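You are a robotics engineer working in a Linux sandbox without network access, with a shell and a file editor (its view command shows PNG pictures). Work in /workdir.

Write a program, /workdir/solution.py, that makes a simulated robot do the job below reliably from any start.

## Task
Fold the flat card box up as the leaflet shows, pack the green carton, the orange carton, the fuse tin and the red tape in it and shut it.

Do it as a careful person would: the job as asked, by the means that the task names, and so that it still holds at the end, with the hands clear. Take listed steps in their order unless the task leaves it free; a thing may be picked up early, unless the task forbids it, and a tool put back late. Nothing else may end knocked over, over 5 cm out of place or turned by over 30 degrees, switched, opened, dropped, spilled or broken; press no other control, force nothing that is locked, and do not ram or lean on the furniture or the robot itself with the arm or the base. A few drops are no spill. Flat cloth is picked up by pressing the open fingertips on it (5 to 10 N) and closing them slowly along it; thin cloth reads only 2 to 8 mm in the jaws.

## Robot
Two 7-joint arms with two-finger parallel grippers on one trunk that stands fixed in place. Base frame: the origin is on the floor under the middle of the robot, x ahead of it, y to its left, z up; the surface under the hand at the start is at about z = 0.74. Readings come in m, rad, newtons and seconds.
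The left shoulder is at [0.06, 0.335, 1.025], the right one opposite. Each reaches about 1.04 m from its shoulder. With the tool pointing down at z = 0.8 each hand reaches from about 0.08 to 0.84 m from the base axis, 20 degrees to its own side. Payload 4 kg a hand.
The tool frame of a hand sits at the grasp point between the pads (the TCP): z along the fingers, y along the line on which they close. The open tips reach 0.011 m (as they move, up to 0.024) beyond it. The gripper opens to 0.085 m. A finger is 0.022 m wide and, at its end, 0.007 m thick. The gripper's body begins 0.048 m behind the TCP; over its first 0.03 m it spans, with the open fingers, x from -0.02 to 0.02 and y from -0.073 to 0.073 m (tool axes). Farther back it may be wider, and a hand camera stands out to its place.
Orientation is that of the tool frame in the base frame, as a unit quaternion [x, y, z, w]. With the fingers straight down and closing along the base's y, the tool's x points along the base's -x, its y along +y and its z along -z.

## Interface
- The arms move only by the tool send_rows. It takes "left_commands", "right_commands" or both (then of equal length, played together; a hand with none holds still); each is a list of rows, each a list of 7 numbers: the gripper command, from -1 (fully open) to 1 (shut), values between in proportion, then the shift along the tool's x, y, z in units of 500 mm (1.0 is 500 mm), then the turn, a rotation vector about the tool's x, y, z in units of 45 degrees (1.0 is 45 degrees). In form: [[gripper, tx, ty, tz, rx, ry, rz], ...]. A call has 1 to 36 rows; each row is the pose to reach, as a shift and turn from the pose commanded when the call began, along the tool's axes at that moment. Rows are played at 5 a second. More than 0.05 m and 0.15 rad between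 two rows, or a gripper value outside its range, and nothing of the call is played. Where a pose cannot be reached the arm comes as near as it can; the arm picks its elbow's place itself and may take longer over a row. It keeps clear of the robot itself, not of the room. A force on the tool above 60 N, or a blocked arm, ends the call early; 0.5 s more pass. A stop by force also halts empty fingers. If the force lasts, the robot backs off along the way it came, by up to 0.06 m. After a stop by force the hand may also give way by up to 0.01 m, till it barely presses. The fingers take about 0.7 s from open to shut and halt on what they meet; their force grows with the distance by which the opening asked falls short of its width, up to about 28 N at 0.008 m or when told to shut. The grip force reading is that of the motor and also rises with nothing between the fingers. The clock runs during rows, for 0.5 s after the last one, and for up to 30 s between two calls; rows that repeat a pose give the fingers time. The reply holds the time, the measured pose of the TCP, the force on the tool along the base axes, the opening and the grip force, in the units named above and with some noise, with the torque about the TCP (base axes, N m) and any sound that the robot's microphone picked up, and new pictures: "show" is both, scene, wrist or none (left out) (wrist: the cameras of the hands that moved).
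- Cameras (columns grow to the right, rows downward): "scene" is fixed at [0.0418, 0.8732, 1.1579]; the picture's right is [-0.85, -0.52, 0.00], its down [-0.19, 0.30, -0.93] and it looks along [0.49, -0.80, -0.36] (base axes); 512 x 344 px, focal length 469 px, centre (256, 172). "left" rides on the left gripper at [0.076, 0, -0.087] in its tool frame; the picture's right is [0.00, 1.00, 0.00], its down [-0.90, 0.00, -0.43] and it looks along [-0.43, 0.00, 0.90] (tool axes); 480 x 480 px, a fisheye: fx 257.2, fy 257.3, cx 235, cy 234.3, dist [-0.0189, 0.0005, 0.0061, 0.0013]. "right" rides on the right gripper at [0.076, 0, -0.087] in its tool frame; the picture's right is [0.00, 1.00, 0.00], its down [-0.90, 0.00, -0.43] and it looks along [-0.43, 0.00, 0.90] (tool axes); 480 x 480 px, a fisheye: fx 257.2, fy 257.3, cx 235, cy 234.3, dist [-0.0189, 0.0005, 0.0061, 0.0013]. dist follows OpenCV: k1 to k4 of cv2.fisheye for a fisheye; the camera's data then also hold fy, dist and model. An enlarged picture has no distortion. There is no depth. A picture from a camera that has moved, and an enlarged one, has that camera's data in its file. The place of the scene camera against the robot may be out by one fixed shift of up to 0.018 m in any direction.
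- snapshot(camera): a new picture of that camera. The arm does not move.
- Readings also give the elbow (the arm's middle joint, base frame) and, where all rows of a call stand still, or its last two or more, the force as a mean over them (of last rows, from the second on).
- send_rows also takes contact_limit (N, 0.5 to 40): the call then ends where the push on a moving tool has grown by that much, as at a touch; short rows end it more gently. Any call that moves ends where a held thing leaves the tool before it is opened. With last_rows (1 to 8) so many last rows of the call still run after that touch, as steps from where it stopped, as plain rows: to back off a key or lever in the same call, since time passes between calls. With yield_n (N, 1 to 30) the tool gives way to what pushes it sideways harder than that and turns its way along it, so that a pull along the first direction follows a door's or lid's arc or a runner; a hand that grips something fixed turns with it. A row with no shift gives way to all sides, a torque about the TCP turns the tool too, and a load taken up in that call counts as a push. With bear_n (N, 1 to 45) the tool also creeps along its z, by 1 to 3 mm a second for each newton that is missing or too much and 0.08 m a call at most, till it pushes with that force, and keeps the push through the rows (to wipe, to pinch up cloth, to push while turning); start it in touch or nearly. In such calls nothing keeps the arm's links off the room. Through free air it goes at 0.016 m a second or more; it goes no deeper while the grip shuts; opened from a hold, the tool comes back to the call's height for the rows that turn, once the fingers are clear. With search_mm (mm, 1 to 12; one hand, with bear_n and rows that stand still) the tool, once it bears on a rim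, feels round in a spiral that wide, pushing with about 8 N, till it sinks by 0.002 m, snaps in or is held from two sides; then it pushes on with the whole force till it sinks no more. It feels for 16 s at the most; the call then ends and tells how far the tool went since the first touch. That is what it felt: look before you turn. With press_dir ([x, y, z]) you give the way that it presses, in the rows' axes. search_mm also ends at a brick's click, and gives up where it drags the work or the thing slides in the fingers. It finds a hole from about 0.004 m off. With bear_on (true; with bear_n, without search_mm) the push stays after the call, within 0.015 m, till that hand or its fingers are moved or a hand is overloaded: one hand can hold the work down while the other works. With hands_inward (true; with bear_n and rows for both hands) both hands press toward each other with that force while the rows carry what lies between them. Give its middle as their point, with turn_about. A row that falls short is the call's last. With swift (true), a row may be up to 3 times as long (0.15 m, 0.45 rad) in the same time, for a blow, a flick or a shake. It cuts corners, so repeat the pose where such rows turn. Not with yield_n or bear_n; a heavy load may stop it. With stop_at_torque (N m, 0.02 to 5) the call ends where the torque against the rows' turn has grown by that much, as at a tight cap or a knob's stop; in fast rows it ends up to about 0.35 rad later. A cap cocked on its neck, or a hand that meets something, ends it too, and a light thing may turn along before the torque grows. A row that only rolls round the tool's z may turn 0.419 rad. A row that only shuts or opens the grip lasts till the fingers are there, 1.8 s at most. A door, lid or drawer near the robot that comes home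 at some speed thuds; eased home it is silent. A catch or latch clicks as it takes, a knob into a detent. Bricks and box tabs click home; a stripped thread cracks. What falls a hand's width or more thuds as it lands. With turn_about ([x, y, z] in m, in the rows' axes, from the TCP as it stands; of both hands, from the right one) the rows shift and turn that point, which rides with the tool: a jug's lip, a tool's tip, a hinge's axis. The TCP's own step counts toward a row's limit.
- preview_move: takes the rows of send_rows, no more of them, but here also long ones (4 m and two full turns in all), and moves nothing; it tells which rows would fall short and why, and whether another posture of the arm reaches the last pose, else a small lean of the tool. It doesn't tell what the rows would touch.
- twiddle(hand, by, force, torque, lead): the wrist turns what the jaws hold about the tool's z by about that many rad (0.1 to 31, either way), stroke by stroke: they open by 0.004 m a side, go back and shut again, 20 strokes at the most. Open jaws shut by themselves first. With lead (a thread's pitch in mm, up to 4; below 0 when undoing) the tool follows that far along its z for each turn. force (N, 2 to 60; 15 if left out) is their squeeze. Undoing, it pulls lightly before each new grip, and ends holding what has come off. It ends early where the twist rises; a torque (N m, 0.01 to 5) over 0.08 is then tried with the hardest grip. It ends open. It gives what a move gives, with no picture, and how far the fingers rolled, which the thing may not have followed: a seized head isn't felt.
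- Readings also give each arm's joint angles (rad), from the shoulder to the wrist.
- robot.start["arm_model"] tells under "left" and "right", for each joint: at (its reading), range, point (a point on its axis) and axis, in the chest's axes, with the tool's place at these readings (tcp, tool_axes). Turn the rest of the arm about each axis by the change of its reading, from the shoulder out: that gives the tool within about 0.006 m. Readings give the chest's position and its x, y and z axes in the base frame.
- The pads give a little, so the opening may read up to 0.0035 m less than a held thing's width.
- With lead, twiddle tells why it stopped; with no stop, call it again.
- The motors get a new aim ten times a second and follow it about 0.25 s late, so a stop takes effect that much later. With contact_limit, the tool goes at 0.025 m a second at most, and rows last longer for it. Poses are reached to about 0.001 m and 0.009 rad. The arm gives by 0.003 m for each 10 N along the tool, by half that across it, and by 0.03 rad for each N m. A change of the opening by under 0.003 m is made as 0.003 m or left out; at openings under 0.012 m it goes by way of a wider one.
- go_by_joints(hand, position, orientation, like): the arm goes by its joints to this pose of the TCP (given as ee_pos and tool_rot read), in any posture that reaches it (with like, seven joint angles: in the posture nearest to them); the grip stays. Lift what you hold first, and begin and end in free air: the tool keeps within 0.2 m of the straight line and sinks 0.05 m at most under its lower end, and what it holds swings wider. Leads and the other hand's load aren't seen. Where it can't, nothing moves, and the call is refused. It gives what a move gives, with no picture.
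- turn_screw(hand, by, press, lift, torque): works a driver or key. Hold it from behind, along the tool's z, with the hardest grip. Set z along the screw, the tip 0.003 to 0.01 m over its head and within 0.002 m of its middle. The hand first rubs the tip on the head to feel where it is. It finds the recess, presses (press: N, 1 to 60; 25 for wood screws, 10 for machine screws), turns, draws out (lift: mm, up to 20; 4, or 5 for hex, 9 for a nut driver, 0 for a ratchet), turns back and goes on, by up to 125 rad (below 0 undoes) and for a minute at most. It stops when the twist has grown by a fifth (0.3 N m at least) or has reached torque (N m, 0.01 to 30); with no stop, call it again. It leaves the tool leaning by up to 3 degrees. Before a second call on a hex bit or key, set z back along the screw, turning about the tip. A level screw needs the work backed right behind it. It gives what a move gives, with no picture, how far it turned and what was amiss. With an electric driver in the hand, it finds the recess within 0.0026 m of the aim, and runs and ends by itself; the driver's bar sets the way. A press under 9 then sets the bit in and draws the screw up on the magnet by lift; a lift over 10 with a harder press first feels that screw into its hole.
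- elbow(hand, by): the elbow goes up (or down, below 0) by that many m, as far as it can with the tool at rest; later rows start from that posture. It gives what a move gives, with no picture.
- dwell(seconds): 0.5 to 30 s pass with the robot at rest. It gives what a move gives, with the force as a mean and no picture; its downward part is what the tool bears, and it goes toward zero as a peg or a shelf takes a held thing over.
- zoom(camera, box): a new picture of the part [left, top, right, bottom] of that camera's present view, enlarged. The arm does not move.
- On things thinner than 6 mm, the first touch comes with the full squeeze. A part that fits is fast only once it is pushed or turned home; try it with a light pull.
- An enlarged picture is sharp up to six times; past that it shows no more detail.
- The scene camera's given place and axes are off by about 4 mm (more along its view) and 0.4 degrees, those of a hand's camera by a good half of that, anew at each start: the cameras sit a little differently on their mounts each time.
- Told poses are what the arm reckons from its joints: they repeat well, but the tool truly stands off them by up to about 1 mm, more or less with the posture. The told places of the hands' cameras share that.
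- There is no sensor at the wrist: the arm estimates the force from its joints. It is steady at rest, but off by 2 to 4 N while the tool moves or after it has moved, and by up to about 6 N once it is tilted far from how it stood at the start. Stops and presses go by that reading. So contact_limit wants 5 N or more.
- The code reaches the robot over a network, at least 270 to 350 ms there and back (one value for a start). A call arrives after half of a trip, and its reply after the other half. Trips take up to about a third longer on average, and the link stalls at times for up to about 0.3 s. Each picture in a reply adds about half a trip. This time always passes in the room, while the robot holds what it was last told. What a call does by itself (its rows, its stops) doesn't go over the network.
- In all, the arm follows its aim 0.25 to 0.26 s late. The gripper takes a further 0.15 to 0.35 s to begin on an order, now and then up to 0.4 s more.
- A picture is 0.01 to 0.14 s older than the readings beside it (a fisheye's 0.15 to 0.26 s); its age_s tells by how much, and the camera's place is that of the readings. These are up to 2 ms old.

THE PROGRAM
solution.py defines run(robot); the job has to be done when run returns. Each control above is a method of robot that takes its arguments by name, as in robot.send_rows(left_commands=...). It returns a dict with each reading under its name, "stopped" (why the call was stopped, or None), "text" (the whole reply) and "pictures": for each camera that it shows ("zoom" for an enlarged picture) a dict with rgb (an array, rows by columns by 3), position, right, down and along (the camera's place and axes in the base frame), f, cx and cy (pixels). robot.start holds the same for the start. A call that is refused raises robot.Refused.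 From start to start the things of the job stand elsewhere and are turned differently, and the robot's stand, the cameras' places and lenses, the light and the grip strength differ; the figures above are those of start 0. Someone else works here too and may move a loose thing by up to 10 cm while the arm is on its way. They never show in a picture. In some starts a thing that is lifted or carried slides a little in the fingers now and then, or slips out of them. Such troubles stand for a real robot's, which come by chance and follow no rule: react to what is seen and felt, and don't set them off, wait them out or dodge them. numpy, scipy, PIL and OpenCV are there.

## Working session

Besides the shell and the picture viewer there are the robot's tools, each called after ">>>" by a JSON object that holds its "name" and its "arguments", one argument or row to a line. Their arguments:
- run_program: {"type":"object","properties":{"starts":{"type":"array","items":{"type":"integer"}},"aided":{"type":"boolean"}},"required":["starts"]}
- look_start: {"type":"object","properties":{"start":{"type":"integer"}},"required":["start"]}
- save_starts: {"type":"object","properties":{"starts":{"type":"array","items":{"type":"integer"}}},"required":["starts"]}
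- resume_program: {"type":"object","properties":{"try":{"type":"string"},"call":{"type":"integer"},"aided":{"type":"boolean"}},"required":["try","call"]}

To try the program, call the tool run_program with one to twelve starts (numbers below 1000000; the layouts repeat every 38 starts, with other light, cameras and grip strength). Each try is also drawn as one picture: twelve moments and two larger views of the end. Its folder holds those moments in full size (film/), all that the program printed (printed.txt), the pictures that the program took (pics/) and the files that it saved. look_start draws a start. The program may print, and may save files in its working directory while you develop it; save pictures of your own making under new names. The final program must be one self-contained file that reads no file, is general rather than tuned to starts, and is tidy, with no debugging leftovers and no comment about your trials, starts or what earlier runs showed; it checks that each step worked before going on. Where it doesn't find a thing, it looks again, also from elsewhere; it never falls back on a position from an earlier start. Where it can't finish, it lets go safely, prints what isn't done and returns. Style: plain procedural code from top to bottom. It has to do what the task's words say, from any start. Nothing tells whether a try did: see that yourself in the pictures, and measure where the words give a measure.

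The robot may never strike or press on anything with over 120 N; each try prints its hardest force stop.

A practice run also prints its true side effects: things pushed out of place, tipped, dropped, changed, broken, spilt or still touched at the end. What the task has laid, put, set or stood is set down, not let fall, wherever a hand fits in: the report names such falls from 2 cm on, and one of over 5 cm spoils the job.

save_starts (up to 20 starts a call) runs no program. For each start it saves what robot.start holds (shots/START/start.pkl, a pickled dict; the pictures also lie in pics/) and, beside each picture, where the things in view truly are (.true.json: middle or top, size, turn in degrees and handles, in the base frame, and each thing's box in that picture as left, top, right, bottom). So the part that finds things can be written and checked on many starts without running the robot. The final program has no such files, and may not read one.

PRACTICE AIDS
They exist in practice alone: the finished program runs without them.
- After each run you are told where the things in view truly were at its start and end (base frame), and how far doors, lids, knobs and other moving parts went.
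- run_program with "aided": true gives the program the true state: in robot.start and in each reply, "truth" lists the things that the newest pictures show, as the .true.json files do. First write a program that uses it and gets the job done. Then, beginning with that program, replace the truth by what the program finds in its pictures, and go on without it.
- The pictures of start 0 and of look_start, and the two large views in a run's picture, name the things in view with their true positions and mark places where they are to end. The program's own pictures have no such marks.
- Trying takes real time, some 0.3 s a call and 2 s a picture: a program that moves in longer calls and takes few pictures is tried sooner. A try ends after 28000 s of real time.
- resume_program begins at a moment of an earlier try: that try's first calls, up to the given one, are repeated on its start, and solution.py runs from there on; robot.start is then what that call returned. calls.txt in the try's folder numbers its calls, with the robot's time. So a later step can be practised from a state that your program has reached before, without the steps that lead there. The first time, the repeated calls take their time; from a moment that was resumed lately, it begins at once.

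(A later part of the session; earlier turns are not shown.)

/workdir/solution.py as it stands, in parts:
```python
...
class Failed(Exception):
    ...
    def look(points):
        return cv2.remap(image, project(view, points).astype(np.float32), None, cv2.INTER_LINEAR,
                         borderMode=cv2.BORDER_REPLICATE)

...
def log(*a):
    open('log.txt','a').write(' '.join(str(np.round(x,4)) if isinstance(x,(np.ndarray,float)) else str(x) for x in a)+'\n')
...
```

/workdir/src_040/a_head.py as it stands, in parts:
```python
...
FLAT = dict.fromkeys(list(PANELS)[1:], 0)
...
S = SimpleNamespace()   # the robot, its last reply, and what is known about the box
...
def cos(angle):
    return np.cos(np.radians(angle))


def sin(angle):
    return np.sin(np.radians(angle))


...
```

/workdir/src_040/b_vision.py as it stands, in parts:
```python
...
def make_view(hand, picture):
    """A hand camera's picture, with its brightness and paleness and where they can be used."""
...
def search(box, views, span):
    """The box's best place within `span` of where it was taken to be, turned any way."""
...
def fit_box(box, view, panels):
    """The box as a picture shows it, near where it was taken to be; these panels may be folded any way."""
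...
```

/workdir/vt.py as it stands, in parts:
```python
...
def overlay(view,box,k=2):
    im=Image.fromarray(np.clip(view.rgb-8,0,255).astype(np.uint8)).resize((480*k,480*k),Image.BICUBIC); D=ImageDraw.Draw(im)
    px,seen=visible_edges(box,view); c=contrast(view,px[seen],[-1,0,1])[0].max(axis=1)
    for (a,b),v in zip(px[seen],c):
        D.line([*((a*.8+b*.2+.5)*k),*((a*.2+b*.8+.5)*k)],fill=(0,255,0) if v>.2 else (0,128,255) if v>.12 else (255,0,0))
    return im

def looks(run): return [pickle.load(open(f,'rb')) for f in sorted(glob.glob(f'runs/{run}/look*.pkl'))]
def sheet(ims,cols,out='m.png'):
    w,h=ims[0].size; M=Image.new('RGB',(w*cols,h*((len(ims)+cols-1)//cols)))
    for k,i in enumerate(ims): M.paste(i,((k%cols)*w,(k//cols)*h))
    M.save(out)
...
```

>>> {"name": "run_program", "arguments": {
  "starts": [1,2,5,6,10,22],
  "aided": true
}}

```text
start 1: the program ran to its end; ended at 868 s after 374 calls; force stops 0; side effects: none; picture: runs/040_start1/film.png
truly, at the start (base frame, m): flat card box middle [0.507, -0.042, 0.741], turned -90.0 degrees; green carton middle [0.488, -0.255, 0.765], turned 6.0 degrees; flat card box inside top [0.508, -0.042, 0.743], turned -90.0 degrees; orange carton middle [0.496, -0.339, 0.763], turned 6.0 degrees; fuse tin middle [0.372, -0.267, 0.761], turned -84.0 degrees; red tape middle [0.38, -0.351, 0.76], turned -84.0 degrees; flat card box wall top middle [0.376, -0.042, 0.741], turned to -0.0 degrees (shut 90.0, open 0.0); flat card box inner wall middle [0.351, -0.042, 0.741], turned to 0.0 degrees (shut 90.0, open 0.0); flat card box front wall middle [0.402, -0.042, 0.741], turned to -0.0 degrees (shut 90.0, open 0.0); flat card box left front ear middle [0.4, 0.077, 0.741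], turned to -0.0 degrees (shut 90.0, open 0.0); small goods board middle [0.431, -0.303, 0.745], turned -84.0 degrees; flat card box left side middle [0.507, 0.077, 0.741], turned to 0.0 degrees (shut 90.0, open 0.0); flat card box right front ear middle [0.4, -0.161, 0.741], turned to -0.0 degrees (shut 90.0, open 0.0); flat card box right side middle [0.506, -0.161, 0.741], turned to 0.0 degrees (shut 90.0, open 0.0); flat card box back wall middle [0.611, -0.042, 0.741], turned to -0.0 degrees (shut 90.0, open 0.0); flat card box left back ear middle [0.611, 0.077, 0.741], turned to 0.0 degrees (shut 90.0, open 0.0)
truly, at the end (base frame, m): flat card box middle [0.51, 0.03, 0.741], turned 1.0 degrees; flat card box inside top [0.51, 0.031, 0.743], turned 1.0 degrees; flat card box lid middle [0.51, 0.037, 0.787], turned to 92.5 degrees (shut 90.0, open 0.0); flat card box back wall middle [0.508, 0.112, 0.764], turned to 87.2 degrees (shut 90.0, open 0.0); flat card box wall top middle [0.512, -0.049, 0.786], turned to 93.7 degrees (shut 90.0, open 0.0); flat card box right back ear middle [0.579, 0.11, 0.764], turned to 89.4 degrees (shut 90.0, open 0.0); flat card box left back ear middle [0.437, 0.106, 0.764], turned to 89.4 degrees (shut 90.0, open 0.0); flat card box right lid wing middle [0.6, 0.036, 0.77], turned to 98.1 degrees (shut 90.0, open 0.0); flat card box left lid wing middle [0.42, 0.031, 0.77], turned to 97.5 degrees (shut 90.0, open 0.0); flat card box lid flap middle [0.512, -0.041, 0.769], turned to 86.9 degrees (shut 90.0, open 0.0); flat card box right side middle [0.607, 0.032, 0.764], turned to 89.6 degrees (shut 90.0, open 0.0); flat card box left side middle [0.414, 0.027, 0.764], turned to 89.6 degrees (shut 90.0, open 0.0); flat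 card box inner wall middle [0.512, -0.045, 0.764], turned to 85.4 degrees (shut 90.0, open 0.0); flat card box front wall middle [0.512, -0.052, 0.764], turned to 89.4 degrees (shut 90.0, open 0.0); blue t-shirt middle [0.652, 0.585, 0.786], its own corners (two of the hem, then the upper outer ends) [[0.61, 0.487, 0.742], [0.628, 0.518, 0.741], [0.692, 0.488, 0.77], [0.678, 0.489, 0.744]], the middle of its top edge [0.674, 0.643, 0.819], 12% lying open; small goods board middle [0.431, -0.303, 0.745], turned -84.0 degrees
truly, parts that move: flat card box wall top turns from 90 (shut) to 0 (open) degrees: -0 at the start, -0 to 120.4 on the way, 93.7 at the end; flat card box inner wall turns from 90 (shut) to 0 (open) degrees: 0 at the start, 0 to 110.5 on the way, 85.4 at the end; flat card box front wall turns from 90 (shut) to 0 (open) degrees: -0 at the start, -0 to 90.6 on the way, 89.4 at the end; flat card box left front ear turns from 90 (shut) to 0 (open) degrees: -0 at the start, -78.5 to 164.8 on the way, 89.6 at the end; flat card box left side turns from 90 (shut) to 0 (open) degrees: 0 at the start, 0 to 160.8 on the way, 89.6 at the end; flat card box right front ear turns from 90 (shut) to 0 (open) degrees: -0 at the start, -78.4 to 163.6 on the way, 89.6 at the end; flat card box right side turns from 90 (shut) to 0 (open) degrees: 0 at the start, 0 to 160.8 on the way, 89.6 at the end; flat card box back wall turns from 90 (shut) to 0 (open) degrees: -0 at the start, -0.1 to 90.7 on the way, 87.2 at the end
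The box is folded, packed and shut.

start 2: the program ran to its end; ended at 942 s after 391 calls; force stops 0; side effects: none; picture: runs/040_start2/film.png
truly, at the start (base frame, m): flat card box middle [0.487, 0.085, 0.741], turned 47.0 degrees; green carton middle [0.436, -0.253, 0.765], turned -55.0 degrees; flat card box inside top [0.486, 0.086, 0.743], turned 47.0 degrees; orange carton middle [0.367, -0.302, 0.763], turned -55.0 degrees; fuse tin middle [0.369, -0.158, 0.761], turned -145.0 degrees; red tape middle [0.3, -0.206, 0.76], turned -145.0 degrees; flat card box left side middle [0.406, -0.002, 0.741], turned to 0.0 degrees (shut 90.0, open 0.0); flat card box front wall middle [0.563, 0.013, 0.741], turned to -0.0 degrees (shut 90.0, open 0.0); flat card box back wall middle [0.411, 0.156, 0.741], turned to -0.0 degrees (shut 90.0, open 0.0); flat card box left front ear middle [0.484, -0.075, 0.741], turned to -0.0 degrees (shut 90.0, open 0.0); flat card box left back ear middle [0.33, 0.069, 0.741], turned to 0.0 degrees (shut 90.0, open 0.0); flat card box wall top middle [0.582, -0.004, 0.741], turned to -0.0 degrees (shut 90.0, open 0.0); flat card box inner wall middle [0.601, -0.022, 0.741], turned to 0.0 degrees (shut 90.0, open 0.0); flat card box right side middle [0.569, 0.172, 0.741], turned to 0.0 degrees (shut 90.0, open 0.0); flat card box right front ear middle [0.646, 0.098, 0.741], turned to -0.0 degrees (shut 90.0, open 0.0); flat card box right back ear middle [0.493, 0.242, 0.741], turned to 0.0 degrees (shut 90.0, open 0.0)
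truly, at the end (base frame, m): flat card box middle [0.511, 0.035, 0.741], turned 0.0 degrees; flat card box inside top [0.511, 0.037, 0.743], turned 0.0 degrees; fuse tin middle [0.471, 0.006, 0.753], turned -56.0 degrees; flat card box lid middle [0.511, 0.042, 0.787], turned to 92.3 degrees (shut 90.0, open 0.0); flat card box back wall middle [0.51, 0.118, 0.764], turned to 87.2 degrees (shut 90.0, open 0.0); flat card box wall top middle [0.511, -0.044, 0.787], turned to 90.5 degrees (shut 90.0, open 0.0); flat card box right back ear middle [0.582, 0.114, 0.764], turned to 89.3 degrees (shut 90.0, open 0.0); flat card box right lid wing middle [0.601, 0.04, 0.77], turned to 97.8 degrees (shut 90.0, open 0.0); flat card box left back ear middle [0.439, 0.113, 0.764], turned to 89.3 degrees (shut 90.0, open 0.0); flat card box left lid wing middle [0.421, 0.038, 0.77], turned to 96.9 degrees (shut 90.0, open 0.0); flat card box lid flap middle [0.511, -0.035, 0.77], turned to 87.1 degrees (shut 90.0, open 0.0); flat card box right side middle [0.608, 0.036, 0.764], turned to 89.2 degrees (shut 90.0, open 0.0); flat card box left side middle [0.414, 0.034, 0.764], turned to 89.2 degrees (shut 90.0, open 0.0); flat card box inner wall middle [0.511, -0.04, 0.764], turned to 88.6 degrees (shut 90.0, open 0.0); flat card box front wall middle [0.512, -0.047, 0.764], turned to 89.3 degrees (shut 90.0, open 0.0); blue t-shirt middle [0.602, 0.635, 0.786], its own corners (two of the hem, then the upper outer ends) [[0.56, 0.537, 0.742], [0.578, 0.568, 0.741], [0.642, 0.538, 0.77], [0.628, 0.539, 0.744]], the middle of its top edge [0.624, 0.693, 0.819], 12% lying open
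truly, parts that move: flat card box left side turns from 90 (shut) to 0 (open) degrees: 0 at the start, 0 to 161.5 on the way, 89.2 at the end; flat card box front wall turns from 90 (shut) to 0 (open) degrees: -0 at the start, -0 to 90.6 on the way, 89.3 at the end; flat card box back wall turns from 90 (shut) to 0 (open) degrees: -0 at the start, -0.1 to 90.8 on the way, 87.2 at the end; flat card box left front ear turns from 90 (shut) to 0 (open) degrees: -0 at the start, -78.9 to 164.2 on the way, 89.6 at the end; flat card box left back ear turns from 90 (shut) to 0 (open) degrees: 0 at the start, -78.9 to 172 on the way, 89.3 at the end; flat card box wall top turns from 90 (shut) to 0 (open) degrees: -0 at the start, -0 to 119.1 on the way, 90.5 at the end; flat card box inner wall turns from 90 (shut) to 0 (open) degrees: 0 at the start, 0 to 109.6 on the way, 88.6 at the end; flat card box right side turns from 90 (shut) to 0 (open) degrees: 0 at the start, 0 to 160 on the way, 89.2 at the end
The box is folded, packed and shut.

start 5: the program ran to its end; ended at 859 s after 364 calls; force stops 0; side effects: none; picture: runs/040_start5/film.png
truly, at the start (base frame, m): flat card box middle [0.622, 0.171, 0.741], turned -20.0 degrees; green carton middle [0.648, -0.241, 0.765], turned -36.0 degrees; flat card box inside top [0.623, 0.172, 0.743], turned -20.0 degrees; orange carton middle [0.598, -0.309, 0.763], turned -36.0 degrees; fuse tin middle [0.553, -0.172, 0.761], turned -126.0 degrees; red tape middle [0.504, -0.24, 0.76], turned -126.0 degrees; small goods board middle [0.573, -0.239, 0.745], turned -126.0 degrees; flat card box left front ear middle [0.474, 0.111, 0.741], turned to -0.0 degrees (shut 90.0, open 0.0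); flat card box front wall middle [0.586, 0.073, 0.741], turned to -0.0 degrees (shut 90.0, open 0.0); flat card box wall top middle [0.577, 0.048, 0.741], turned to -0.0 degrees (shut 90.0, open 0.0); flat card box left side middle [0.51, 0.211, 0.741], turned to 0.0 degrees (shut 90.0, open 0.0); flat card box inner wall middle [0.569, 0.024, 0.741], turned to 0.0 degrees (shut 90.0, open 0.0); flat card box left back ear middle [0.546, 0.309, 0.741], turned to 0.0 degrees (shut 90.0, open 0.0); flat card box right front ear middle [0.697, 0.029, 0.741], turned to -0.0 degrees (shut 90.0, open 0.0); flat card box back wall middle [0.658, 0.268, 0.741], turned to -0.0 degrees (shut 90.0, open 0.0); flat card box right side middle [0.734, 0.13, 0.741], turned to 0.0 degrees (shut 90.0, open 0.0)
truly, at the end (base frame, m): flat card box middle [0.509, 0.029, 0.741], turned 1.0 degrees; flat card box inside top [0.509, 0.031, 0.743], turned 1.0 degrees; fuse tin middle [0.47, -0.002, 0.753], turned -32.0 degrees; flat card box lid middle [0.508, 0.037, 0.787], turned to 92.6 degrees (shut 90.0, open 0.0); flat card box back wall middle [0.507, 0.112, 0.764], turned to 87.2 degrees (shut 90.0, open 0.0); flat card box wall top middle [0.511, -0.049, 0.786], turned to 90.8 degrees (shut 90.0, open 0.0); flat card box right back ear middle [0.578, 0.11, 0.764], turned to 89.3 degrees (shut 90.0, open 0.0); flat card box right lid wing middle [0.598, 0.036, 0.77], turned to 98.0 degrees (shut 90.0, open 0.0); flat card box left back ear middle [0.435, 0.106, 0.764], turned to 89.3 degrees (shut 90.0, open 0.0); flat card box left lid wing middle [0.419, 0.031, 0.77], turned to 98.3 degrees (shut 90.0, open 0.0); flat card box lid flap middle [0.51, -0.041, 0.769], turned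 to 86.8 degrees (shut 90.0, open 0.0); flat card box right side middle [0.605, 0.032, 0.764], turned to 89.2 degrees (shut 90.0, open 0.0); flat card box left side middle [0.412, 0.027, 0.764], turned to 89.2 degrees (shut 90.0, open 0.0); flat card box inner wall middle [0.511, -0.045, 0.764], turned to 88.3 degrees (shut 90.0, open 0.0); flat card box front wall middle [0.511, -0.052, 0.764], turned to 89.3 degrees (shut 90.0, open 0.0); small goods board middle [0.573, -0.239, 0.745], turned -126.0 degrees
truly, parts that move: flat card box left front ear turns from 90 (shut) to 0 (open) degrees: -0 at the start, -78.9 to 164.3 on the way, 89.6 at the end; flat card box front wall turns from 90 (shut) to 0 (open) degrees: -0 at the start, -0 to 90.6 on the way, 89.3 at the end; flat card box wall top turns from 90 (shut) to 0 (open) degrees: -0 at the start, -0 to 118.1 on the way, 90.8 at the end; flat card box left side turns from 90 (shut) to 0 (open) degrees: 0 at the start, 0 to 161 on the way, 89.2 at the end; flat card box inner wall turns from 90 (shut) to 0 (open) degrees: 0 at the start, 0 to 109.2 on the way, 88.3 at the end; flat card box left back ear turns from 90 (shut) to 0 (open) degrees: 0 at the start, -78.9 to 172 on the way, 89.3 at the end; flat card box right front ear turns from 90 (shut) to 0 (open) degrees: -0 at the start, -77.1 to 161.1 on the way, 89.6 at the end; flat card box back wall turns from 90 (shut) to 0 (open) degrees: -0 at the start, -0.1 to 90.9 on the way, 87.2 at the end
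The box is folded, packed and shut.

start 6: the program ran to its end; ended at 840 s after 363 calls; force stops 0; side effects: none; picture: runs/040_start6/film.png
truly, at the start (base frame, m): flat card box middle [0.624, 0.157, 0.741], turned -1.0 degrees; green carton middle [0.628, -0.102, 0.765], turned 11.0 degrees; flat card box inside top [0.624, 0.158, 0.743], turned -1.0 degrees; orange carton middle [0.644, -0.185, 0.763], turned 11.0 degrees; fuse tin middle [0.513, -0.124, 0.761], turned -79.0 degrees; red tape middle [0.529, -0.207, 0.76], turned -79.0 degrees; small goods board middle [0.575, -0.155, 0.745], turned -79.0 degrees; flat card box left front ear middle [0.503, 0.052, 0.741], turned to -0.0 degrees (shut 90.0, open 0.0); flat card box left side middle [0.505, 0.159, 0.741], turned to 0.0 degrees (shut 90.0, open 0.0); flat card box left back ear middle [0.507, 0.262, 0.741], turned to 0.0 degrees (shut 90.0, open 0.0); flat card box front wall middle [0.622, 0.052, 0.741], turned to -0.0 degrees (shut 90.0, open 0.0); flat card box wall top middle [0.622, 0.027, 0.741], turned to -0.0 degrees (shut 90.0, open 0.0); flat card box inner wall middle [0.622, 0.001, 0.741], turned to 0.0 degrees (shut 90.0, open 0.0); flat card box back wall middle [0.626, 0.261, 0.741], turned to -0.0 degrees (shut 90.0, open 0.0); flat card box left lid wing middle [0.519, 0.365, 0.741], turned to 0.0 degrees (shut 90.0, open 0.0); flat card box right front ear middle [0.741, 0.048, 0.741], turned to -0.0 degrees (shut 90.0, open 0.0)
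truly, at the end (base frame, m): flat card box middle [0.507, 0.095, 0.741], turned 4.0 degrees; green carton middle [0.466, 0.124, 0.757], turned 4.0 degrees; flat card box inside top [0.507, 0.097, 0.743], turned 4.0 degrees; flat card box lid middle [0.506, 0.102, 0.786], turned to 93.2 degrees (shut 90.0, open 0.0); flat card box back wall middle [0.501, 0.177, 0.764], turned to 87.2 degrees (shut 90.0, open 0.0); flat card box wall top middle [0.512, 0.016, 0.786], turned to 91.5 degrees (shut 90.0, open 0.0); flat card box right back ear middle [0.573, 0.178, 0.764], turned to 89.3 degrees (shut 90.0, open 0.0); flat card box right lid wing middle [0.596, 0.105, 0.769], turned to 98.0 degrees (shut 90.0, open 0.0); flat card box left back ear middle [0.431, 0.168, 0.764], turned to 89.3 degrees (shut 90.0, open 0.0); flat card box left lid wing middle [0.417, 0.093, 0.769], turned to 97.9 degrees (shut 90.0, open 0.0); flat card box right side middle [0.603, 0.101, 0.764], turned to 89.3 degrees (shut 90.0, open 0.0); flat card box lid flap middle [0.511, 0.025, 0.767], turned to 86.3 degrees (shut 90.0, open 0.0); flat card box left side middle [0.41, 0.089, 0.764], turned to 89.3 degrees (shut 90.0, open 0.0); flat card box inner wall middle [0.512, 0.02, 0.764], turned to 87.5 degrees (shut 90.0, open 0.0); flat card box front wall middle [0.512, 0.013, 0.764], turned to 89.3 degrees (shut 90.0, open 0.0); small goods board middle [0.575, -0.155, 0.745], turned -79.0 degrees
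truly, parts that move: flat card box left front ear turns from 90 (shut) to 0 (open) degrees: -0 at the start, -78.9 to 164.8 on the way, 89.6 at the end; flat card box left side turns from 90 (shut) to 0 (open) degrees: 0 at the start, 0 to 161 on the way, 89.3 at the end; flat card box left back ear turns from 90 (shut) to 0 (open) degrees: 0 at the start, -78.9 to 172 on the way, 89.3 at the end; flat card box front wall turns from 90 (shut) to 0 (open) degrees: -0 at the start, -0 to 90.6 on the way, 89.3 at the end; flat card box wall top turns from 90 (shut) to 0 (open) degrees: -0 at the start, -0 to 118.7 on the way, 91.5 at the end; flat card box inner wall turns from 90 (shut) to 0 (open) degrees: 0 at the start, 0 to 105.5 on the way, 87.5 at the end; flat card box back wall turns from 90 (shut) to 0 (open) degrees: -0 at the start, -0.1 to 90.9 on the way, 87.2 at the end; flat card box left lid wing turns from 90 (shut) to 0 (open) degrees: 0 at the start, 0 to 172 on the way, 97.9 at the end
The box is folded, packed and shut.

start 10: the program ran to its end; ended at 948 s after 387 calls; force stops 0; side effects: none; picture: runs/040_start10/film.png
truly, at the start (base frame, m): flat card box middle [0.431, 0.107, 0.741], turned 38.0 degrees; green carton middle [0.426, -0.366, 0.765], turned -72.0 degrees; flat card box inside top [0.43, 0.108, 0.743], turned 38.0 degrees; orange carton middle [0.346, -0.392, 0.763], turned -72.0 degrees; fuse tin middle [0.39, -0.255, 0.761], turned -162.0 degrees; red tape middle [0.31, -0.281, 0.76], turned -162.0 degrees; flat card box inner wall middle [0.526, -0.016, 0.741], turned to 0.0 degrees (shut 90.0, open 0.0); flat card box wall top middle [0.51, 0.004, 0.741], turned to -0.0 degrees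 (shut 90.0, open 0.0); small goods board middle [0.367, -0.321, 0.745], turned -162.0 degrees; flat card box front wall middle [0.494, 0.024, 0.741], turned to -0.0 degrees (shut 90.0, open 0.0); flat card box right front ear middle [0.59, 0.095, 0.741], turned to -0.0 degrees (shut 90.0, open 0.0); flat card box left front ear middle [0.402, -0.05, 0.741], turned to -0.0 degrees (shut 90.0, open 0.0); flat card box right side middle [0.525, 0.18, 0.741], turned to 0.0 degrees (shut 90.0, open 0.0); flat card box left side middle [0.336, 0.034, 0.741], turned to 0.0 degrees (shut 90.0, open 0.0); box leaflet middle [0.878, 0.065, 0.873], turned -84.0 degrees; flat card box back wall middle [0.367, 0.19, 0.741], turned to -0.0 degrees (shut 90.0, open 0.0)
truly, at the end (base frame, m): flat card box middle [0.511, 0.026, 0.741], turned 2.0 degrees; flat card box inside top [0.511, 0.027, 0.743], turned 2.0 degrees; flat card box lid middle [0.511, 0.033, 0.786], turned to 93.1 degrees (shut 90.0, open 0.0); flat card box back wall middle [0.509, 0.108, 0.764], turned to 87.3 degrees (shut 90.0, open 0.0); flat card box wall top middle [0.513, -0.053, 0.787], turned to 81.4 degrees (shut 90.0, open 0.0); flat card box right back ear middle [0.58, 0.106, 0.764], turned to 89.5 degrees (shut 90.0, open 0.0); flat card box left back ear middle [0.437, 0.102, 0.764], turned to 89.6 degrees (shut 90.0, open 0.0); flat card box right lid wing middle [0.6, 0.033, 0.769], turned to 98.7 degrees (shut 90.0, open 0.0); flat card box left lid wing middle [0.421, 0.027, 0.769], turned to 97.7 degrees (shut 90.0, open 0.0); flat card box lid flap middle [0.513, -0.045, 0.767], turned to 86.5 degrees (shut 90.0, open 0.0); flat card box right side middle [0.608, 0.029, 0.764], turned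 to 89.2 degrees (shut 90.0, open 0.0); flat card box left side middle [0.414, 0.023, 0.764], turned to 89.2 degrees (shut 90.0, open 0.0); flat card box inner wall middle [0.513, -0.049, 0.765], turned to 97.6 degrees (shut 90.0, open 0.0); flat card box front wall middle [0.514, -0.056, 0.764], turned to 89.4 degrees (shut 90.0, open 0.0); flat card box left front ear middle [0.445, -0.055, 0.764], turned to 89.6 degrees (shut 90.0, open 0.0); blue t-shirt middle [0.602, 0.535, 0.785], its own corners (two of the hem, then the upper outer ends) [[0.56, 0.436, 0.742], [0.578, 0.468, 0.741], [0.643, 0.438, 0.771], [0.629, 0.439, 0.744]], the middle of its top edge [0.624, 0.596, 0.817], 13% lying open
truly, parts that move: flat card box inner wall turns from 90 (shut) to 0 (open) degrees: 0 at the start, 0 to 109.5 on the way, 97.6 at the end; flat card box wall top turns from 90 (shut) to 0 (open) degrees: -0 at the start, -0 to 111.6 on the way, 81.4 at the end; flat card box front wall turns from 90 (shut) to 0 (open) degrees: -0 at the start, -0 to 90.6 on the way, 89.4 at the end; flat card box right front ear turns from 90 (shut) to 0 (open) degrees: -0 at the start, -78.1 to 162.3 on the way, 89.6 at the end; flat card box left front ear turns from 90 (shut) to 0 (open) degrees: -0 at the start, -78.7 to 164.1 on the way, 89.6 at the end; flat card box right side turns from 90 (shut) to 0 (open) degrees: 0 at the start, 0 to 160.7 on the way, 89.2 at the end; flat card box left side turns from 90 (shut) to 0 (open) degrees: 0 at the start, 0 to 160.9 on the way, 89.2 at the end; flat card box back wall turns from 90 (shut) to 0 (open) degrees: -0 at the start, -0.2 to 90.7 on the way, 87.3 at the end
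The box is folded, packed and shut.

start 22: the program ran to its end; ended at 837 s after 353 calls; force stops 0; side effects: none; picture: runs/040_start22/film.png
truly, at the start (base frame, m): flat card box middle [0.371, 0.208, 0.741], turned -79.0 degrees; green carton middle [0.455, -0.118, 0.765], turned 2.0 degrees; flat card box inside top [0.373, 0.208, 0.743], turned -79.0 degrees; orange carton middle [0.458, -0.202, 0.763], turned 2.0 degrees; fuse tin middle [0.338, -0.122, 0.761], turned -88.0 degrees; red tape middle [0.341, -0.206, 0.76], turned -88.0 degrees; flat card box back wall middle [0.474, 0.227, 0.741], turned to -0.0 degrees (shut 90.0, open 0.0); small goods board middle [0.394, -0.162, 0.745], turned -88.0 degrees; flat card box lid middle [0.571, 0.246, 0.741], turned to 0.0 degrees (shut 90.0, open 0.0); flat card box right back ear middle [0.496, 0.11, 0.741], turned to 0.0 degrees (shut 90.0, open 0.0); flat card box right lid wing middle [0.595, 0.139, 0.741], turned to 0.0 degrees (shut 90.0, open 0.0); flat card box right side middle [0.394, 0.091, 0.741], turned to 0.0 degrees (shut 90.0, open 0.0); flat card box left back ear middle [0.451, 0.344, 0.741], turned to 0.0 degrees (shut 90.0, open 0.0); flat card box left lid wing middle [0.553, 0.354, 0.741], turned to 0.0 degrees (shut 90.0, open 0.0); flat card box lid flap middle [0.664, 0.264, 0.741], turned to 0.0 degrees (shut 90.0, open 0.0); flat card box left side middle [0.349, 0.325, 0.741], turned to 0.0 degrees (shut 90.0, open 0.0)
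truly, at the end (base frame, m): flat card box middle [0.509, 0.073, 0.741], turned 1.0 degrees; flat card box inside top [0.509, 0.075, 0.743], turned 1.0 degrees; flat card box lid middle [0.509, 0.08, 0.786], turned to 92.8 degrees (shut 90.0, open 0.0); flat card box back wall middle [0.507, 0.156, 0.764], turned to 87.2 degrees (shut 90.0, open 0.0); flat card box wall top middle [0.511, -0.006, 0.786], turned to 93.2 degrees (shut 90.0, open 0.0); flat card box right back ear middle [0.578, 0.153, 0.764], turned to 89.4 degrees (shut 90.0, open 0.0); flat card box right lid wing middle [0.598, 0.079, 0.769], turned to 98.3 degrees (shut 90.0, open 0.0); flat card box left back ear middle [0.436, 0.15, 0.764], turned to 89.4 degrees (shut 90.0, open 0.0); flat card box left lid wing middle [0.419, 0.075, 0.769], turned to 98.0 degrees (shut 90.0, open 0.0); flat card box lid flap middle [0.51, 0.003, 0.768], turned to 86.7 degrees (shut 90.0, open 0.0); flat card box right side middle [0.605, 0.075, 0.764], turned to 89.6 degrees (shut 90.0, open 0.0); flat card box left side middle [0.412, 0.071, 0.764], turned to 89.6 degrees (shut 90.0, open 0.0); flat card box inner wall middle [0.511, -0.002, 0.764], turned to 85.9 degrees (shut 90.0, open 0.0); flat card box front wall middle [0.511, -0.009, 0.764], turned to 89.4 degrees (shut 90.0, open 0.0); blue t-shirt middle [0.602, 0.635, 0.786], its own corners (two of the hem, then the upper outer ends) [[0.56, 0.537, 0.742], [0.578, 0.568, 0.741], [0.642, 0.538, 0.77], [0.628, 0.539, 0.744]], the middle of its top edge [0.624, 0.693, 0.819], 12% lying open; small goods board middle [0.394, -0.162, 0.745], turned -88.0 degrees
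truly, parts that move: flat card box back wall turns from 90 (shut) to 0 (open) degrees: -0 at the start, -0.2 to 90.8 on the way, 87.2 at the end; flat card box lid turns from 90 (shut) to 0 (open) degrees: 0 at the start, -0.9 to 92.8 on the way, 92.8 at the end; flat card box right back ear turns from 90 (shut) to 0 (open) degrees: 0 at the start, -76 to 172 on the way, 89.4 at the end; flat card box right lid wing turns from 90 (shut) to 0 (open) degrees: 0 at the start, 0 to 172 on the way, 98.3 at the end; flat card box right side turns from 90 (shut) to 0 (open) degrees: 0 at the start, 0 to 160.2 on the way, 89.6 at the end; flat card box left back ear turns from 90 (shut) to 0 (open) degrees: 0 at the start, -78.4 to 172 on the way, 89.4 at the end; flat card box left lid wing turns from 90 (shut) to 0 (open) degrees: 0 at the start, 0 to 172 on the way, 98 at the end; flat card box lid flap turns from 90 (shut) to 0 (open) degrees: 0 at the start, 0 to 109.6 on the way, 86.7 at the end
The box is folded, packed and shut.
```

```bash
cd /workdir && cp solution.py sol_040.py && cp -r src src_040; cut -c1-140 runs/040_start10/log.txt | grep -v "touch\|took"; for s in 1 2 5 6 22; do echo == $s; grep -v "goods\|look\|touch\|took\|^[a-z_]* .*call\|tuck\|^end" runs/040_start$s/log.txt | cut -c1-170 | uniq | head -14; done
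```

```text
     tuck (-0.129, -0.1481) -> 0.527 -0.0751
cal True e(0.2,-0.9,0.2) [0.3, 0.0, 5.8, -0.3, -0.0, -0.0] [-0.3, -0.6, 5.0, 0.0, 0.2, 0.1]
  goods8 O0.92(-0,-1,1;0) R0.88(0,-1,1) G0.81(-0,-1,-3;1) F0.78(-0,1,-4)
fold_side left call 17
  look9 l 0.95 e(0.9,-1.9,0.2) (0.431,0.107,37) 
  look10 r 0.96 e(-0.4,0.3,-0.1)  LS95/92 LFE-41/-41 LBE-40/-41
fold_side right call 38
  look11 r 0.98 e(-1.0,0.4,-0.1) (0.431,0.108,38) 
  look12 r 0.94 e(-0.6,0.1,0.1) (0.520,0.090,0) 
  look13 r 0.95 e(-0.4,0.6,0.1) (0.520,0.090,0) 
  look14 l 0.92 e(0.6,-1.5,-0.1)  RS8/7 RFE0/0 RBE0/0
  NOT DONE call 69
  look15 r 0.95 e(-0.1,0.6,-0.2) (0.518,0.089,1) 
  look16 l 0.85 e(0.7,-1.5,0.0)  RS93/91 RFE-38/-40 RBE-42/-40
fold_ears back 165 72 call 90
  look17 r 0.93 e(0.0,0.8,0.0) (0.515,0.088,2) 
  look18 l 0.70/0.70 e(0.4,-1.6,-0.1)  LBE87/86 RBE88/86
fold_ears front 165 76 call 108
  look19 l 0.70/0.70 e(0.7,-2.7,-0.0) (0.512,0.085,1) 
  look20 r 0.77 e(-0.3,-0.5,0.1)  LFE87/86 RFE87/86
crease_front call 126
  look21 l 0.69/0.69 e(0.4,-2.5,0.2) (0.511,0.086,1) 
  look22 r 0.72 e(-0.4,0.6,-0.3)  FW5/1 WT56/57 IW4/9
lock_front call 147
  look23 l 0.59/0.58 e(0.6,-2.3,-0.2) (0.510,0.087,1) 
  look24 r 0.90 e(-0.4,-1.0,-0.0)  FW91/90 WT93/80 IW85/99
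fold_ears back 180 88 call 169
  look25 r 0.84 e(-0.6,-0.8,-0.1) (0.509,0.088,1) 
     > heard: click, click
  look26 r 0.90 e(-0.4,-0.4,-0.2) (0.520,0.039,0) 
  look27 r 0.91 e(-0.4,0.8,-0.2) (0.520,0.039,0) 
  look28 l 0.91 e(0.1,-1.4,-0.2)  LBE95/95 RBE95/95
fold_wing left call 197
  look29 r 0.93 e(0.4,0.3,0.4) (0.517,0.037,0) 
  look30 l 0.91 e(-0.0,-1.5,0.2)  LLW98/99
fold_wing right call 218
  look31 r 0.91 e(-0.6,0.1,0.2) (0.515,0.035,0) 
  look32 l 0.91 e(1.1,-1.1,-0.1)  RLW14/5
  NOT DONE call 239
  look33 r 0.91 e(0.4,0.4,-0.1) (0.514,0.034,1) 
  look34 l 0.89 e(0.7,-1.4,-0.4)  RLW98/100
fold_flap call 260
  look35 r 0.93 e(0.1,-0.1,-0.3) (0.514,0.033,2) 
  look36 l 0.88 e(-0.0,-1.7,-0.2)  LF48/48
raise_back call 280
  look37 r 0.89 e(-0.2,0.3,0.1) (0.514,0.032,2) 
  look38 r 0.93 e(-0.5,0.2,-0.2)  BW32/33 lid0/-0 LF44/48
pack green carton call 301
  goods39 O1.04(-0,1,-2;-0) G0.84(-0,0,-2;-0) F0.82(-1,3,-4)
  look40 r 0.88 e(-1.0,0.0,-0.2) (0.511,0.030,2) 
  look41 r 0.89 e(-0.5,-1.3,-0.2) (0.511,0.030,2) 
  goods41 G0.95(-1,2,-3;-0)
pack orange carton call 317
  goods42 O1.00(-0,1,-2;-0) R0.93(0,-0,-1)
  look43 r 0.65/0.77 e(-0.4,-3.2,0.0) (0.511,0.030,2) 
  look44 r 0.90 e(-0.3,-1.9,-0.1) (0.511,0.030,2) 
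  goods44 G0.95(-0,-0,-1;-0) O0.90(0,1,-2;0)
pack fuse tin call 333
  goods45 R1.04(-2,-1,-3) F0.90(-2,-1,-4)
  look46 r 0.75 e(-0.2,-1.1,-0.2) (0.511,0.030,2) 
  look47 r 0.90 e(-0.3,-1.3,-0.1) (0.511,0.030,2) 
  goods47 F0.99(-1,1,-3) G0.95(-0,1,-3;-1) O0.90(1,1,-3;0)
pack red tape call 349
  goods48 R1.03(-0,-0,-2)
  look49 r 0.91 e(-0.2,-1.2,-0.2) (0.511,0.030,2) 
  look50 r 0.90 e(-0.2,-1.7,-0.1) (0.511,0.030,2) 
  goods50 F0.99(-1,1,-3) G0.96(-0,2,-3;-1) O0.91(1,1,-3;1) R0.91(0,1,-1)
shut_lid call 365
  look51 r 0.77 e(-1.8,3.2,-0.3)  BW91/87 lid89/93 LF90/86
end FW=89 WT=81 IW=98 BW=87 lid=93 LF=86 LS=89 LFE=90 LBE=90 LLW=98 RS=89 RFE=90 RBE=90 RLW=99
== 1
cal True e(0.2,0.2,0.2) [2.3, -2.1, 4.9, 0.1, 0.1, 0.2] [0.1, -1.1, 1.6, -0.1, 0.3, -0.1]
     > heard: click, click
== 2
cal True e(0.5,0.8,0.0) [0.2, 1.4, 5.1, -0.0, 0.1, 0.0] [1.7, -1.0, -6.9, -0.3, 0.1, 0.1]
     > heard: click, click
== 5
cal True e(0.7,0.1,0.7) [-0.8, -3.0, 3.1, 0.1, 0.3, -0.4] [-1.5, 0.4, 0.1, -0.1, 0.5, -0.6]
     > heard: click, click
== 6
cal True e(-0.5,1.0,0.6) [-0.1, -3.0, 0.5, -0.2, 0.0, -0.7] [2.9, -0.9, 5.2, -0.0, 0.3, -0.5]
     > heard: click, click
== 22
cal True e(-0.3,-0.1,0.0) [0.1, -1.2, -3.9, -0.2, 0.2, -0.2] [0.7, 1.9, 0.7, -0.0, 0.1, -0.1]
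     > heard: click, click
```

View /workdir/runs/040_start10/film.png

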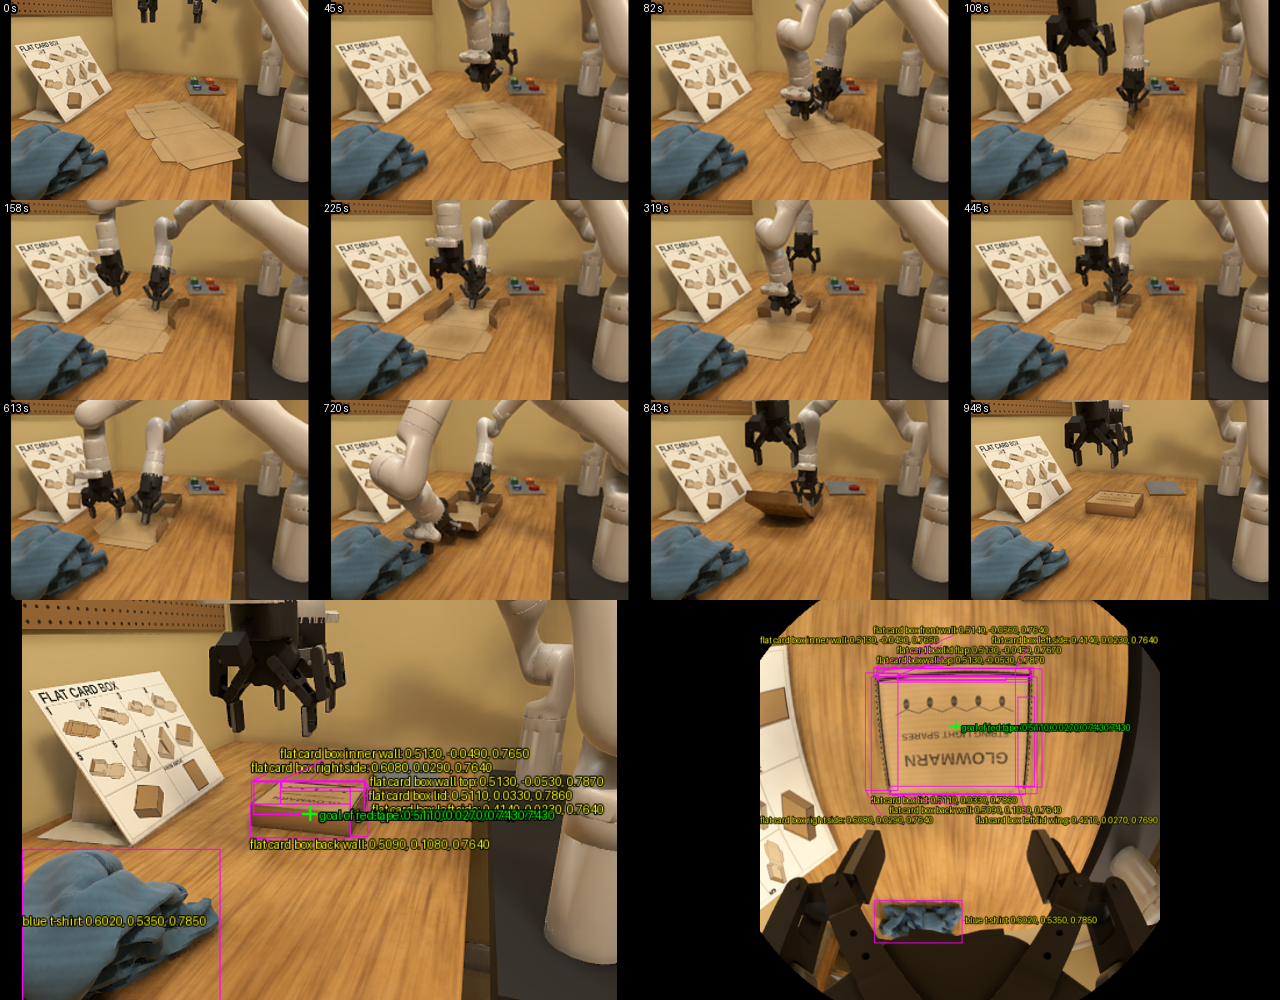

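```bash
cd /workdir && for s in 1 2 5 6 10 22; do echo $s $(stat -c %y runs/040_start$s/solution.py | cut -c12-19) $(stat -c %y runs/040_start$s/film.png | cut -c12-19) $(grep took runs/040_start$s/log.txt | awk '{print $3}' | tr '\n' ' ') $(grep -h "WT" runs/040_start$s/log.txt | grep look | cut -c9- | tr '\n' ' ') $(grep -B1 -A1 heard runs/040_start$s/log.txt | grep -o "look[0-9]* [lr] [0-9./]*" | tr '\n' ' '); done; sed -n 48,70p runs/040_start10/calls.txt | cut -c1-200; python3 - <<'E'
import re,glob
for f in sorted(glob.glob('runs/040*/log.txt')):
    L=open(f).read(); v=sorted((max(map(float,m.group(2).split('/'))),m.group(1)) for m in re.finditer(r'look(\d+) [lr] ([\d./]+)',L)); print(f[5:16],v[:4])
E
```

```text
1 07:58:52 00:00:00 f10 f11 f20 f20 r 0.77 e(0.4,0.7,0.3) FW5/1 WT55/61 IW4/3 r 0.95 e(0.7,0.6,0.2) FW89/89 WT94/94 IW86/85 look23 l 0.65/0.65 look24 r 0.95
2 07:58:52 00:00:00 f6 f7 f5 f4 r 0.81 e(0.5,1.2,-0.1) FW5/1 WT55/60 IW4/3 r 0.93 e(0.7,0.2,0.1) FW89/89 WT94/90 IW86/89 look25 l 0.70 look26 r 0.93
5 07:59:07 00:00:00 f6 f6 f5 f4 r 0.74 e(2.0,0.4,0.5) FW5/1 WT55/60 IW4/4 r 0.92 e(2.3,-1.1,0.6) FW91/89 WT93/91 IW85/88 look21 l 0.71 look22 r 0.92
6 07:59:06 00:00:00 f6 f7 f18 f18 r 0.71 e(0.0,1.1,0.6) FW5/1 WT56/60 IW4/4 r 0.93 e(0.3,-0.3,0.7) FW91/89 WT93/92 IW85/88 look21 l 0.73 look22 r 0.93
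10 07:58:52 00:00:00 f7 f9 f18 f18 r 0.72 e(-0.4,0.6,-0.3) FW5/1 WT56/57 IW4/9 r 0.90 e(-0.4,-1.0,-0.0) FW91/90 WT93/80 IW85/99 look25 r 0.84 look26 r 0.90
22 07:58:50 00:00:00 f7 f8 f17 f18 r 0.71 e(-0.0,0.7,0.0) FW5/1 WT56/61 IW4/4 r 0.88 e(0.1,-0.0,0.2) FW90/89 WT93/94 IW85/86 look21 l 0.71 look22 r 0.88
48 115.0 s snapshot
49 118.2 s send_rows
50 118.6 s snapshot
51 120.4 s send_rows
52 122.9 s send_rows
53 124.6 s send_rows
54 127.3 s send_rows
55 129.0 s send_rows
56 131.0 s send_rows
57 133.7 s send_rows
58 138.4 s send_rows
59 140.7 s send_rows
60 142.1 s send_rows
61 144.0 s send_rows
62 145.5 s send_rows
63 150.2 s send_rows
64 155.3 s send_rows
65 158.2 s send_rows
66 160.0 s send_rows
67 161.3 s send_rows
68 164.8 s send_rows
69 165.1 s snapshot
70 169.4 s send_rows
040_start1/ [(0.65, '23'), (0.69, '18'), (0.71, '19'), (0.72, '21')]
040_start10 [(0.59, '23'), (0.69, '21'), (0.7, '18'), (0.7, '19')]
040_start2/ [(0.7, '25'), (0.76, '21'), (0.78, '13'), (0.8, '20')]
040_start22 [(0.7, '39'), (0.71, '20'), (0.71, '21'), (0.72, '16')]
040_start5/ [(0.71, '21'), (0.73, '16'), (0.74, '20'), (0.79, '23')]
040_start6/ [(0.66, '17'), (0.71, '20'), (0.73, '21'), (0.76, '16')]
```

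```bash
cd /workdir && for s in 1 2 5 6 10 22; do echo $s $(stat -c %y runs/040_start$s/look001.pkl | cut -c12-19) $(stat -c %y runs/040_start$s/look045.pkl | cut -c12-19); done; grep -h "took\|touch" runs/040_start{2,5}/log.txt | tr '\n' ' '; python3 - <<'E'
from vt import *
ims=[]
for r,n in (('040_start10',23),('040_start10',18),('040_start10',22),('040_start1',23),('040_start10',43),('040_start10',51)):
    l=pickle.load(open(f'runs/{r}/look{n:03d}.pkl','rb')); S.mount_error=l['mount']; v=make_view(l['hand'],l['pic'])
    ims.append(overlay(v,l['truth'],1).crop((20,20,460,400)))
sheet(ims,3)
E
```

```text
1 07:59:00 08:18:39
2 07:59:00 08:19:50
5 07:59:21 08:18:21
6 07:59:13 08:18:07
10 07:59:00 08:20:33
22 07:59:04 08:18:26
   touch 2.9 F 3.5 w60.5 f0    took  w37.6 f6 roll 305    touch -0.9 F 1.8 w37.6 f6    touch 2.9 F 4.4 w62.5 f0    took  w39.6 f7 roll 305    touch 2.6 F 0.2 w39.6 f6    touch 3.2 F 2.7 w67.1 f0    took  w44.4 f5 roll 360    touch -2.0 F 1.8 w44.0 f19    touch 2.8 F 3.5 w74.4 f0    took  w51.7 f4 roll 360    touch -2.8 F 1.7 w51.7 f4    touch 4.3 F 2.7 w60.3 f0    took  w38.0 f6 roll 325    touch -0.5 F 0.5 w38.0 f6    touch 3.1 F 1.4 w61.9 f0    took  w39.5 f6 roll 324    touch -0.9 F 0.3 w39.5 f6    touch 4.3 F 2.7 w67.1 f1    took  w44.5 f5 roll 360    touch -0.6 F -1.0 w43.9 f19    touch 3.0 F 1.5 w74.1 f0    took  w51.5 f4 roll 360    touch -4.2 F 0.8 w51.5 f5 
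```

View /workdir/m.png

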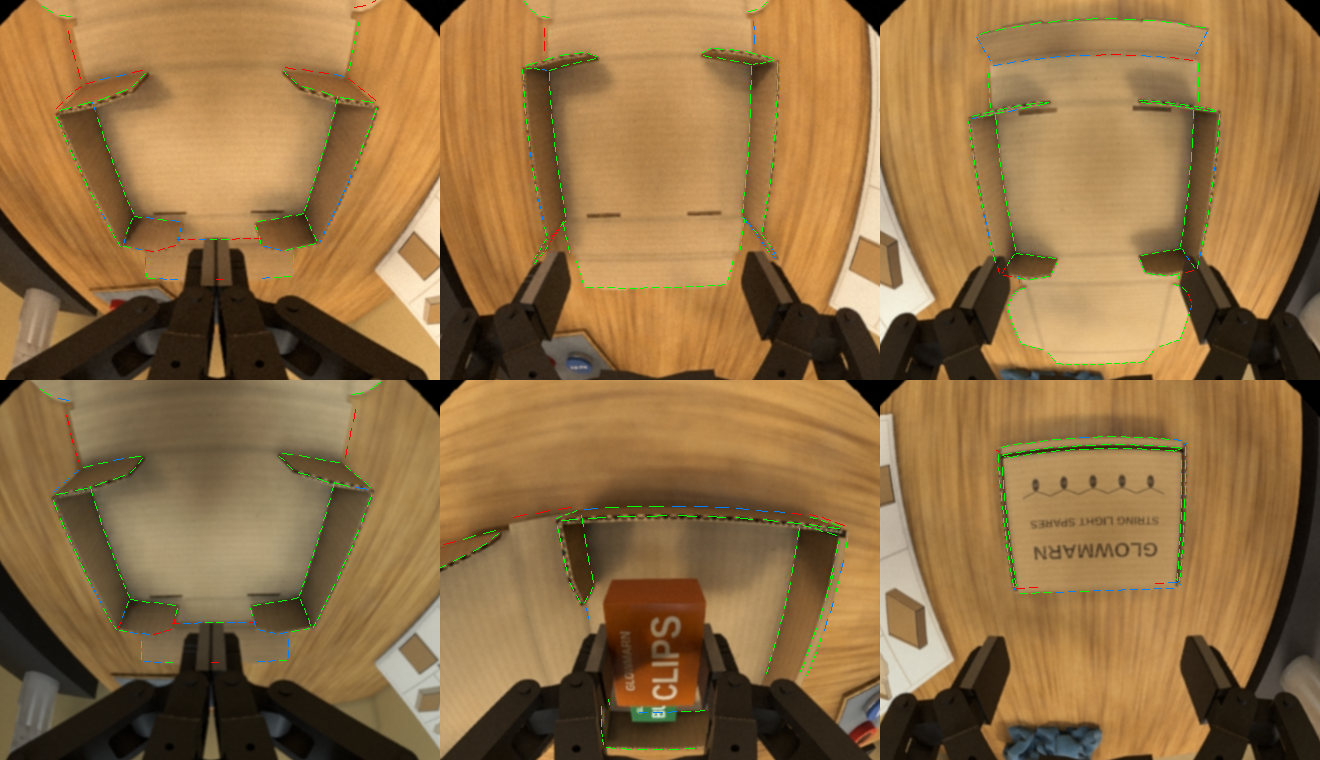

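```bash
cd /workdir && cat > t12.py <<'E'
from vt import *
rng=np.random.default_rng(int(sys.argv[1])); R=[]
for r in sys.argv[2:]:
    for n,l in enumerate(looks(r),1):
        if n<9 or l['tag']=='shut_lid' or l['prior'] is None: continue
        t=l['truth']; p=l['prior']
        if max(abs(t[k]-p[k]) for k in FLAT)>20 or np.hypot(t['x']-p['x'],t['y']-p['y'])>.01: continue
        S.mount_error=l['mount']; v=make_view(l['hand'],l['pic'])
        b0,s0=fit_box(p,v,())
        a=rng.uniform(0,360); d=rng.uniform(.015,.1); q=dict(p,x=p['x']+d*cos(a),y=p['y']+d*sin(a),yaw=p['yaw']+rng.choice([0,1])*rng.uniform(-30,30))
        b1,s1=fit_box(q,v,()); b2,s2=fit_box(search(q,[v],.2),v,())
        e=lambda b:np.hypot(b['x']-t['x'],b['y']-t['y'])*1e3+abs((b['yaw']-t['yaw']+180)%360-180)
        R.append((s0,s1,e(b1),s2,e(b2)))
        if e(b2)>6 or (e(b1)>6 and s1>.5): print(r[4:],n,l['tag'],'true %.2f local %.2f e%.0f search %.2f e%.0f'%R[-1])
R=np.array(R); print(len(R),'true',np.sort(R[:,0])[:4].round(2),'false local',np.sort(R[R[:,2]>6,1])[::-1][:6].round(2),np.median(R[R[:,2]>6,1]).round(2))
E
(python3 t12.py 1 040_start10 040_start1 > /tmp/a.txt &  python3 t12.py 2 040_start5 040_start22 > /tmp/b.txt; wait; cat /tmp/a.txt /tmp/b.txt)
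```

```text
start10 15 fold_side true 0.95 local 0.54 e25 search 0.95 e1
start10 39 pack true 0.20 local 0.00 e56 search 0.24 e333
start10 40 pack true 0.88 local 0.25 e27 search 0.56 e7
start10 42 pack true 0.56 local 0.41 e66 search 0.35 e330
start10 45 pack true 0.54 local 0.00 e61 search 0.27 e246
start10 48 pack true 0.00 local 0.00 e88 search 0.21 e331
start10 50 pack true 0.90 local 0.52 e25 search 0.90 e2
start1 40 pack true 0.00 local 0.00 e38 search 0.24 e177
start1 41 pack true 0.84 local 0.31 e91 search 0.61 e118
start1 42 pack true 0.92 local 0.61 e14 search 0.92 e2
start1 43 pack true 0.20 local 0.00 e70 search 0.15 e357
start1 44 pack true 0.83 local 0.48 e42 search 0.35 e200
start1 45 pack true 0.89 local 0.15 e88 search 0.64 e182
start1 47 pack true 0.00 local 0.00 e98 search 0.33 e169
start1 48 pack true 0.95 local 0.32 e94 search 0.64 e182
63 true [0.  0.  0.  0.2] false local [0.61 0.54 0.52 0.48 0.44 0.44] 0.14
start5 33 fold_flap true 0.93 local 0.26 e101 search 0.93 e6
start5 37 pack true 0.06 local 0.17 e109 search 0.29 e379
start5 40 pack true 0.89 local 0.31 e76 search 0.56 e332
start5 41 pack true 0.89 local 0.29 e106 search 0.58 e117
start5 43 pack true 0.76 local 0.50 e105 search 0.34 e299
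start5 44 pack true 0.93 local 0.29 e107 search 0.64 e181
start5 46 pack true 0.85 local 0.63 e38 search 0.22 e338
start22 36 pack true 0.83 local 0.18 e78 search 0.44 e24
start22 37 pack true 0.86 local 0.56 e17 search 0.85 e1
start22 38 pack true 0.81 local 0.51 e75 search 0.45 e328
start22 39 pack true 0.70 local 0.22 e44 search 0.54 e118
start22 41 pack true 0.67 local 0.00 e59 search 0.21 e152
start22 44 pack true 0.40 local 0.29 e25 search 0.31 e122
start22 45 pack true 0.83 local 0.22 e102 search 0.58 e183
start22 46 pack true 0.87 local 0.60 e17 search 0.87 e1
56 true [0.06 0.4  0.67 0.7 ] false local [0.63 0.6  0.56 0.51 0.5  0.35] 0.18
```

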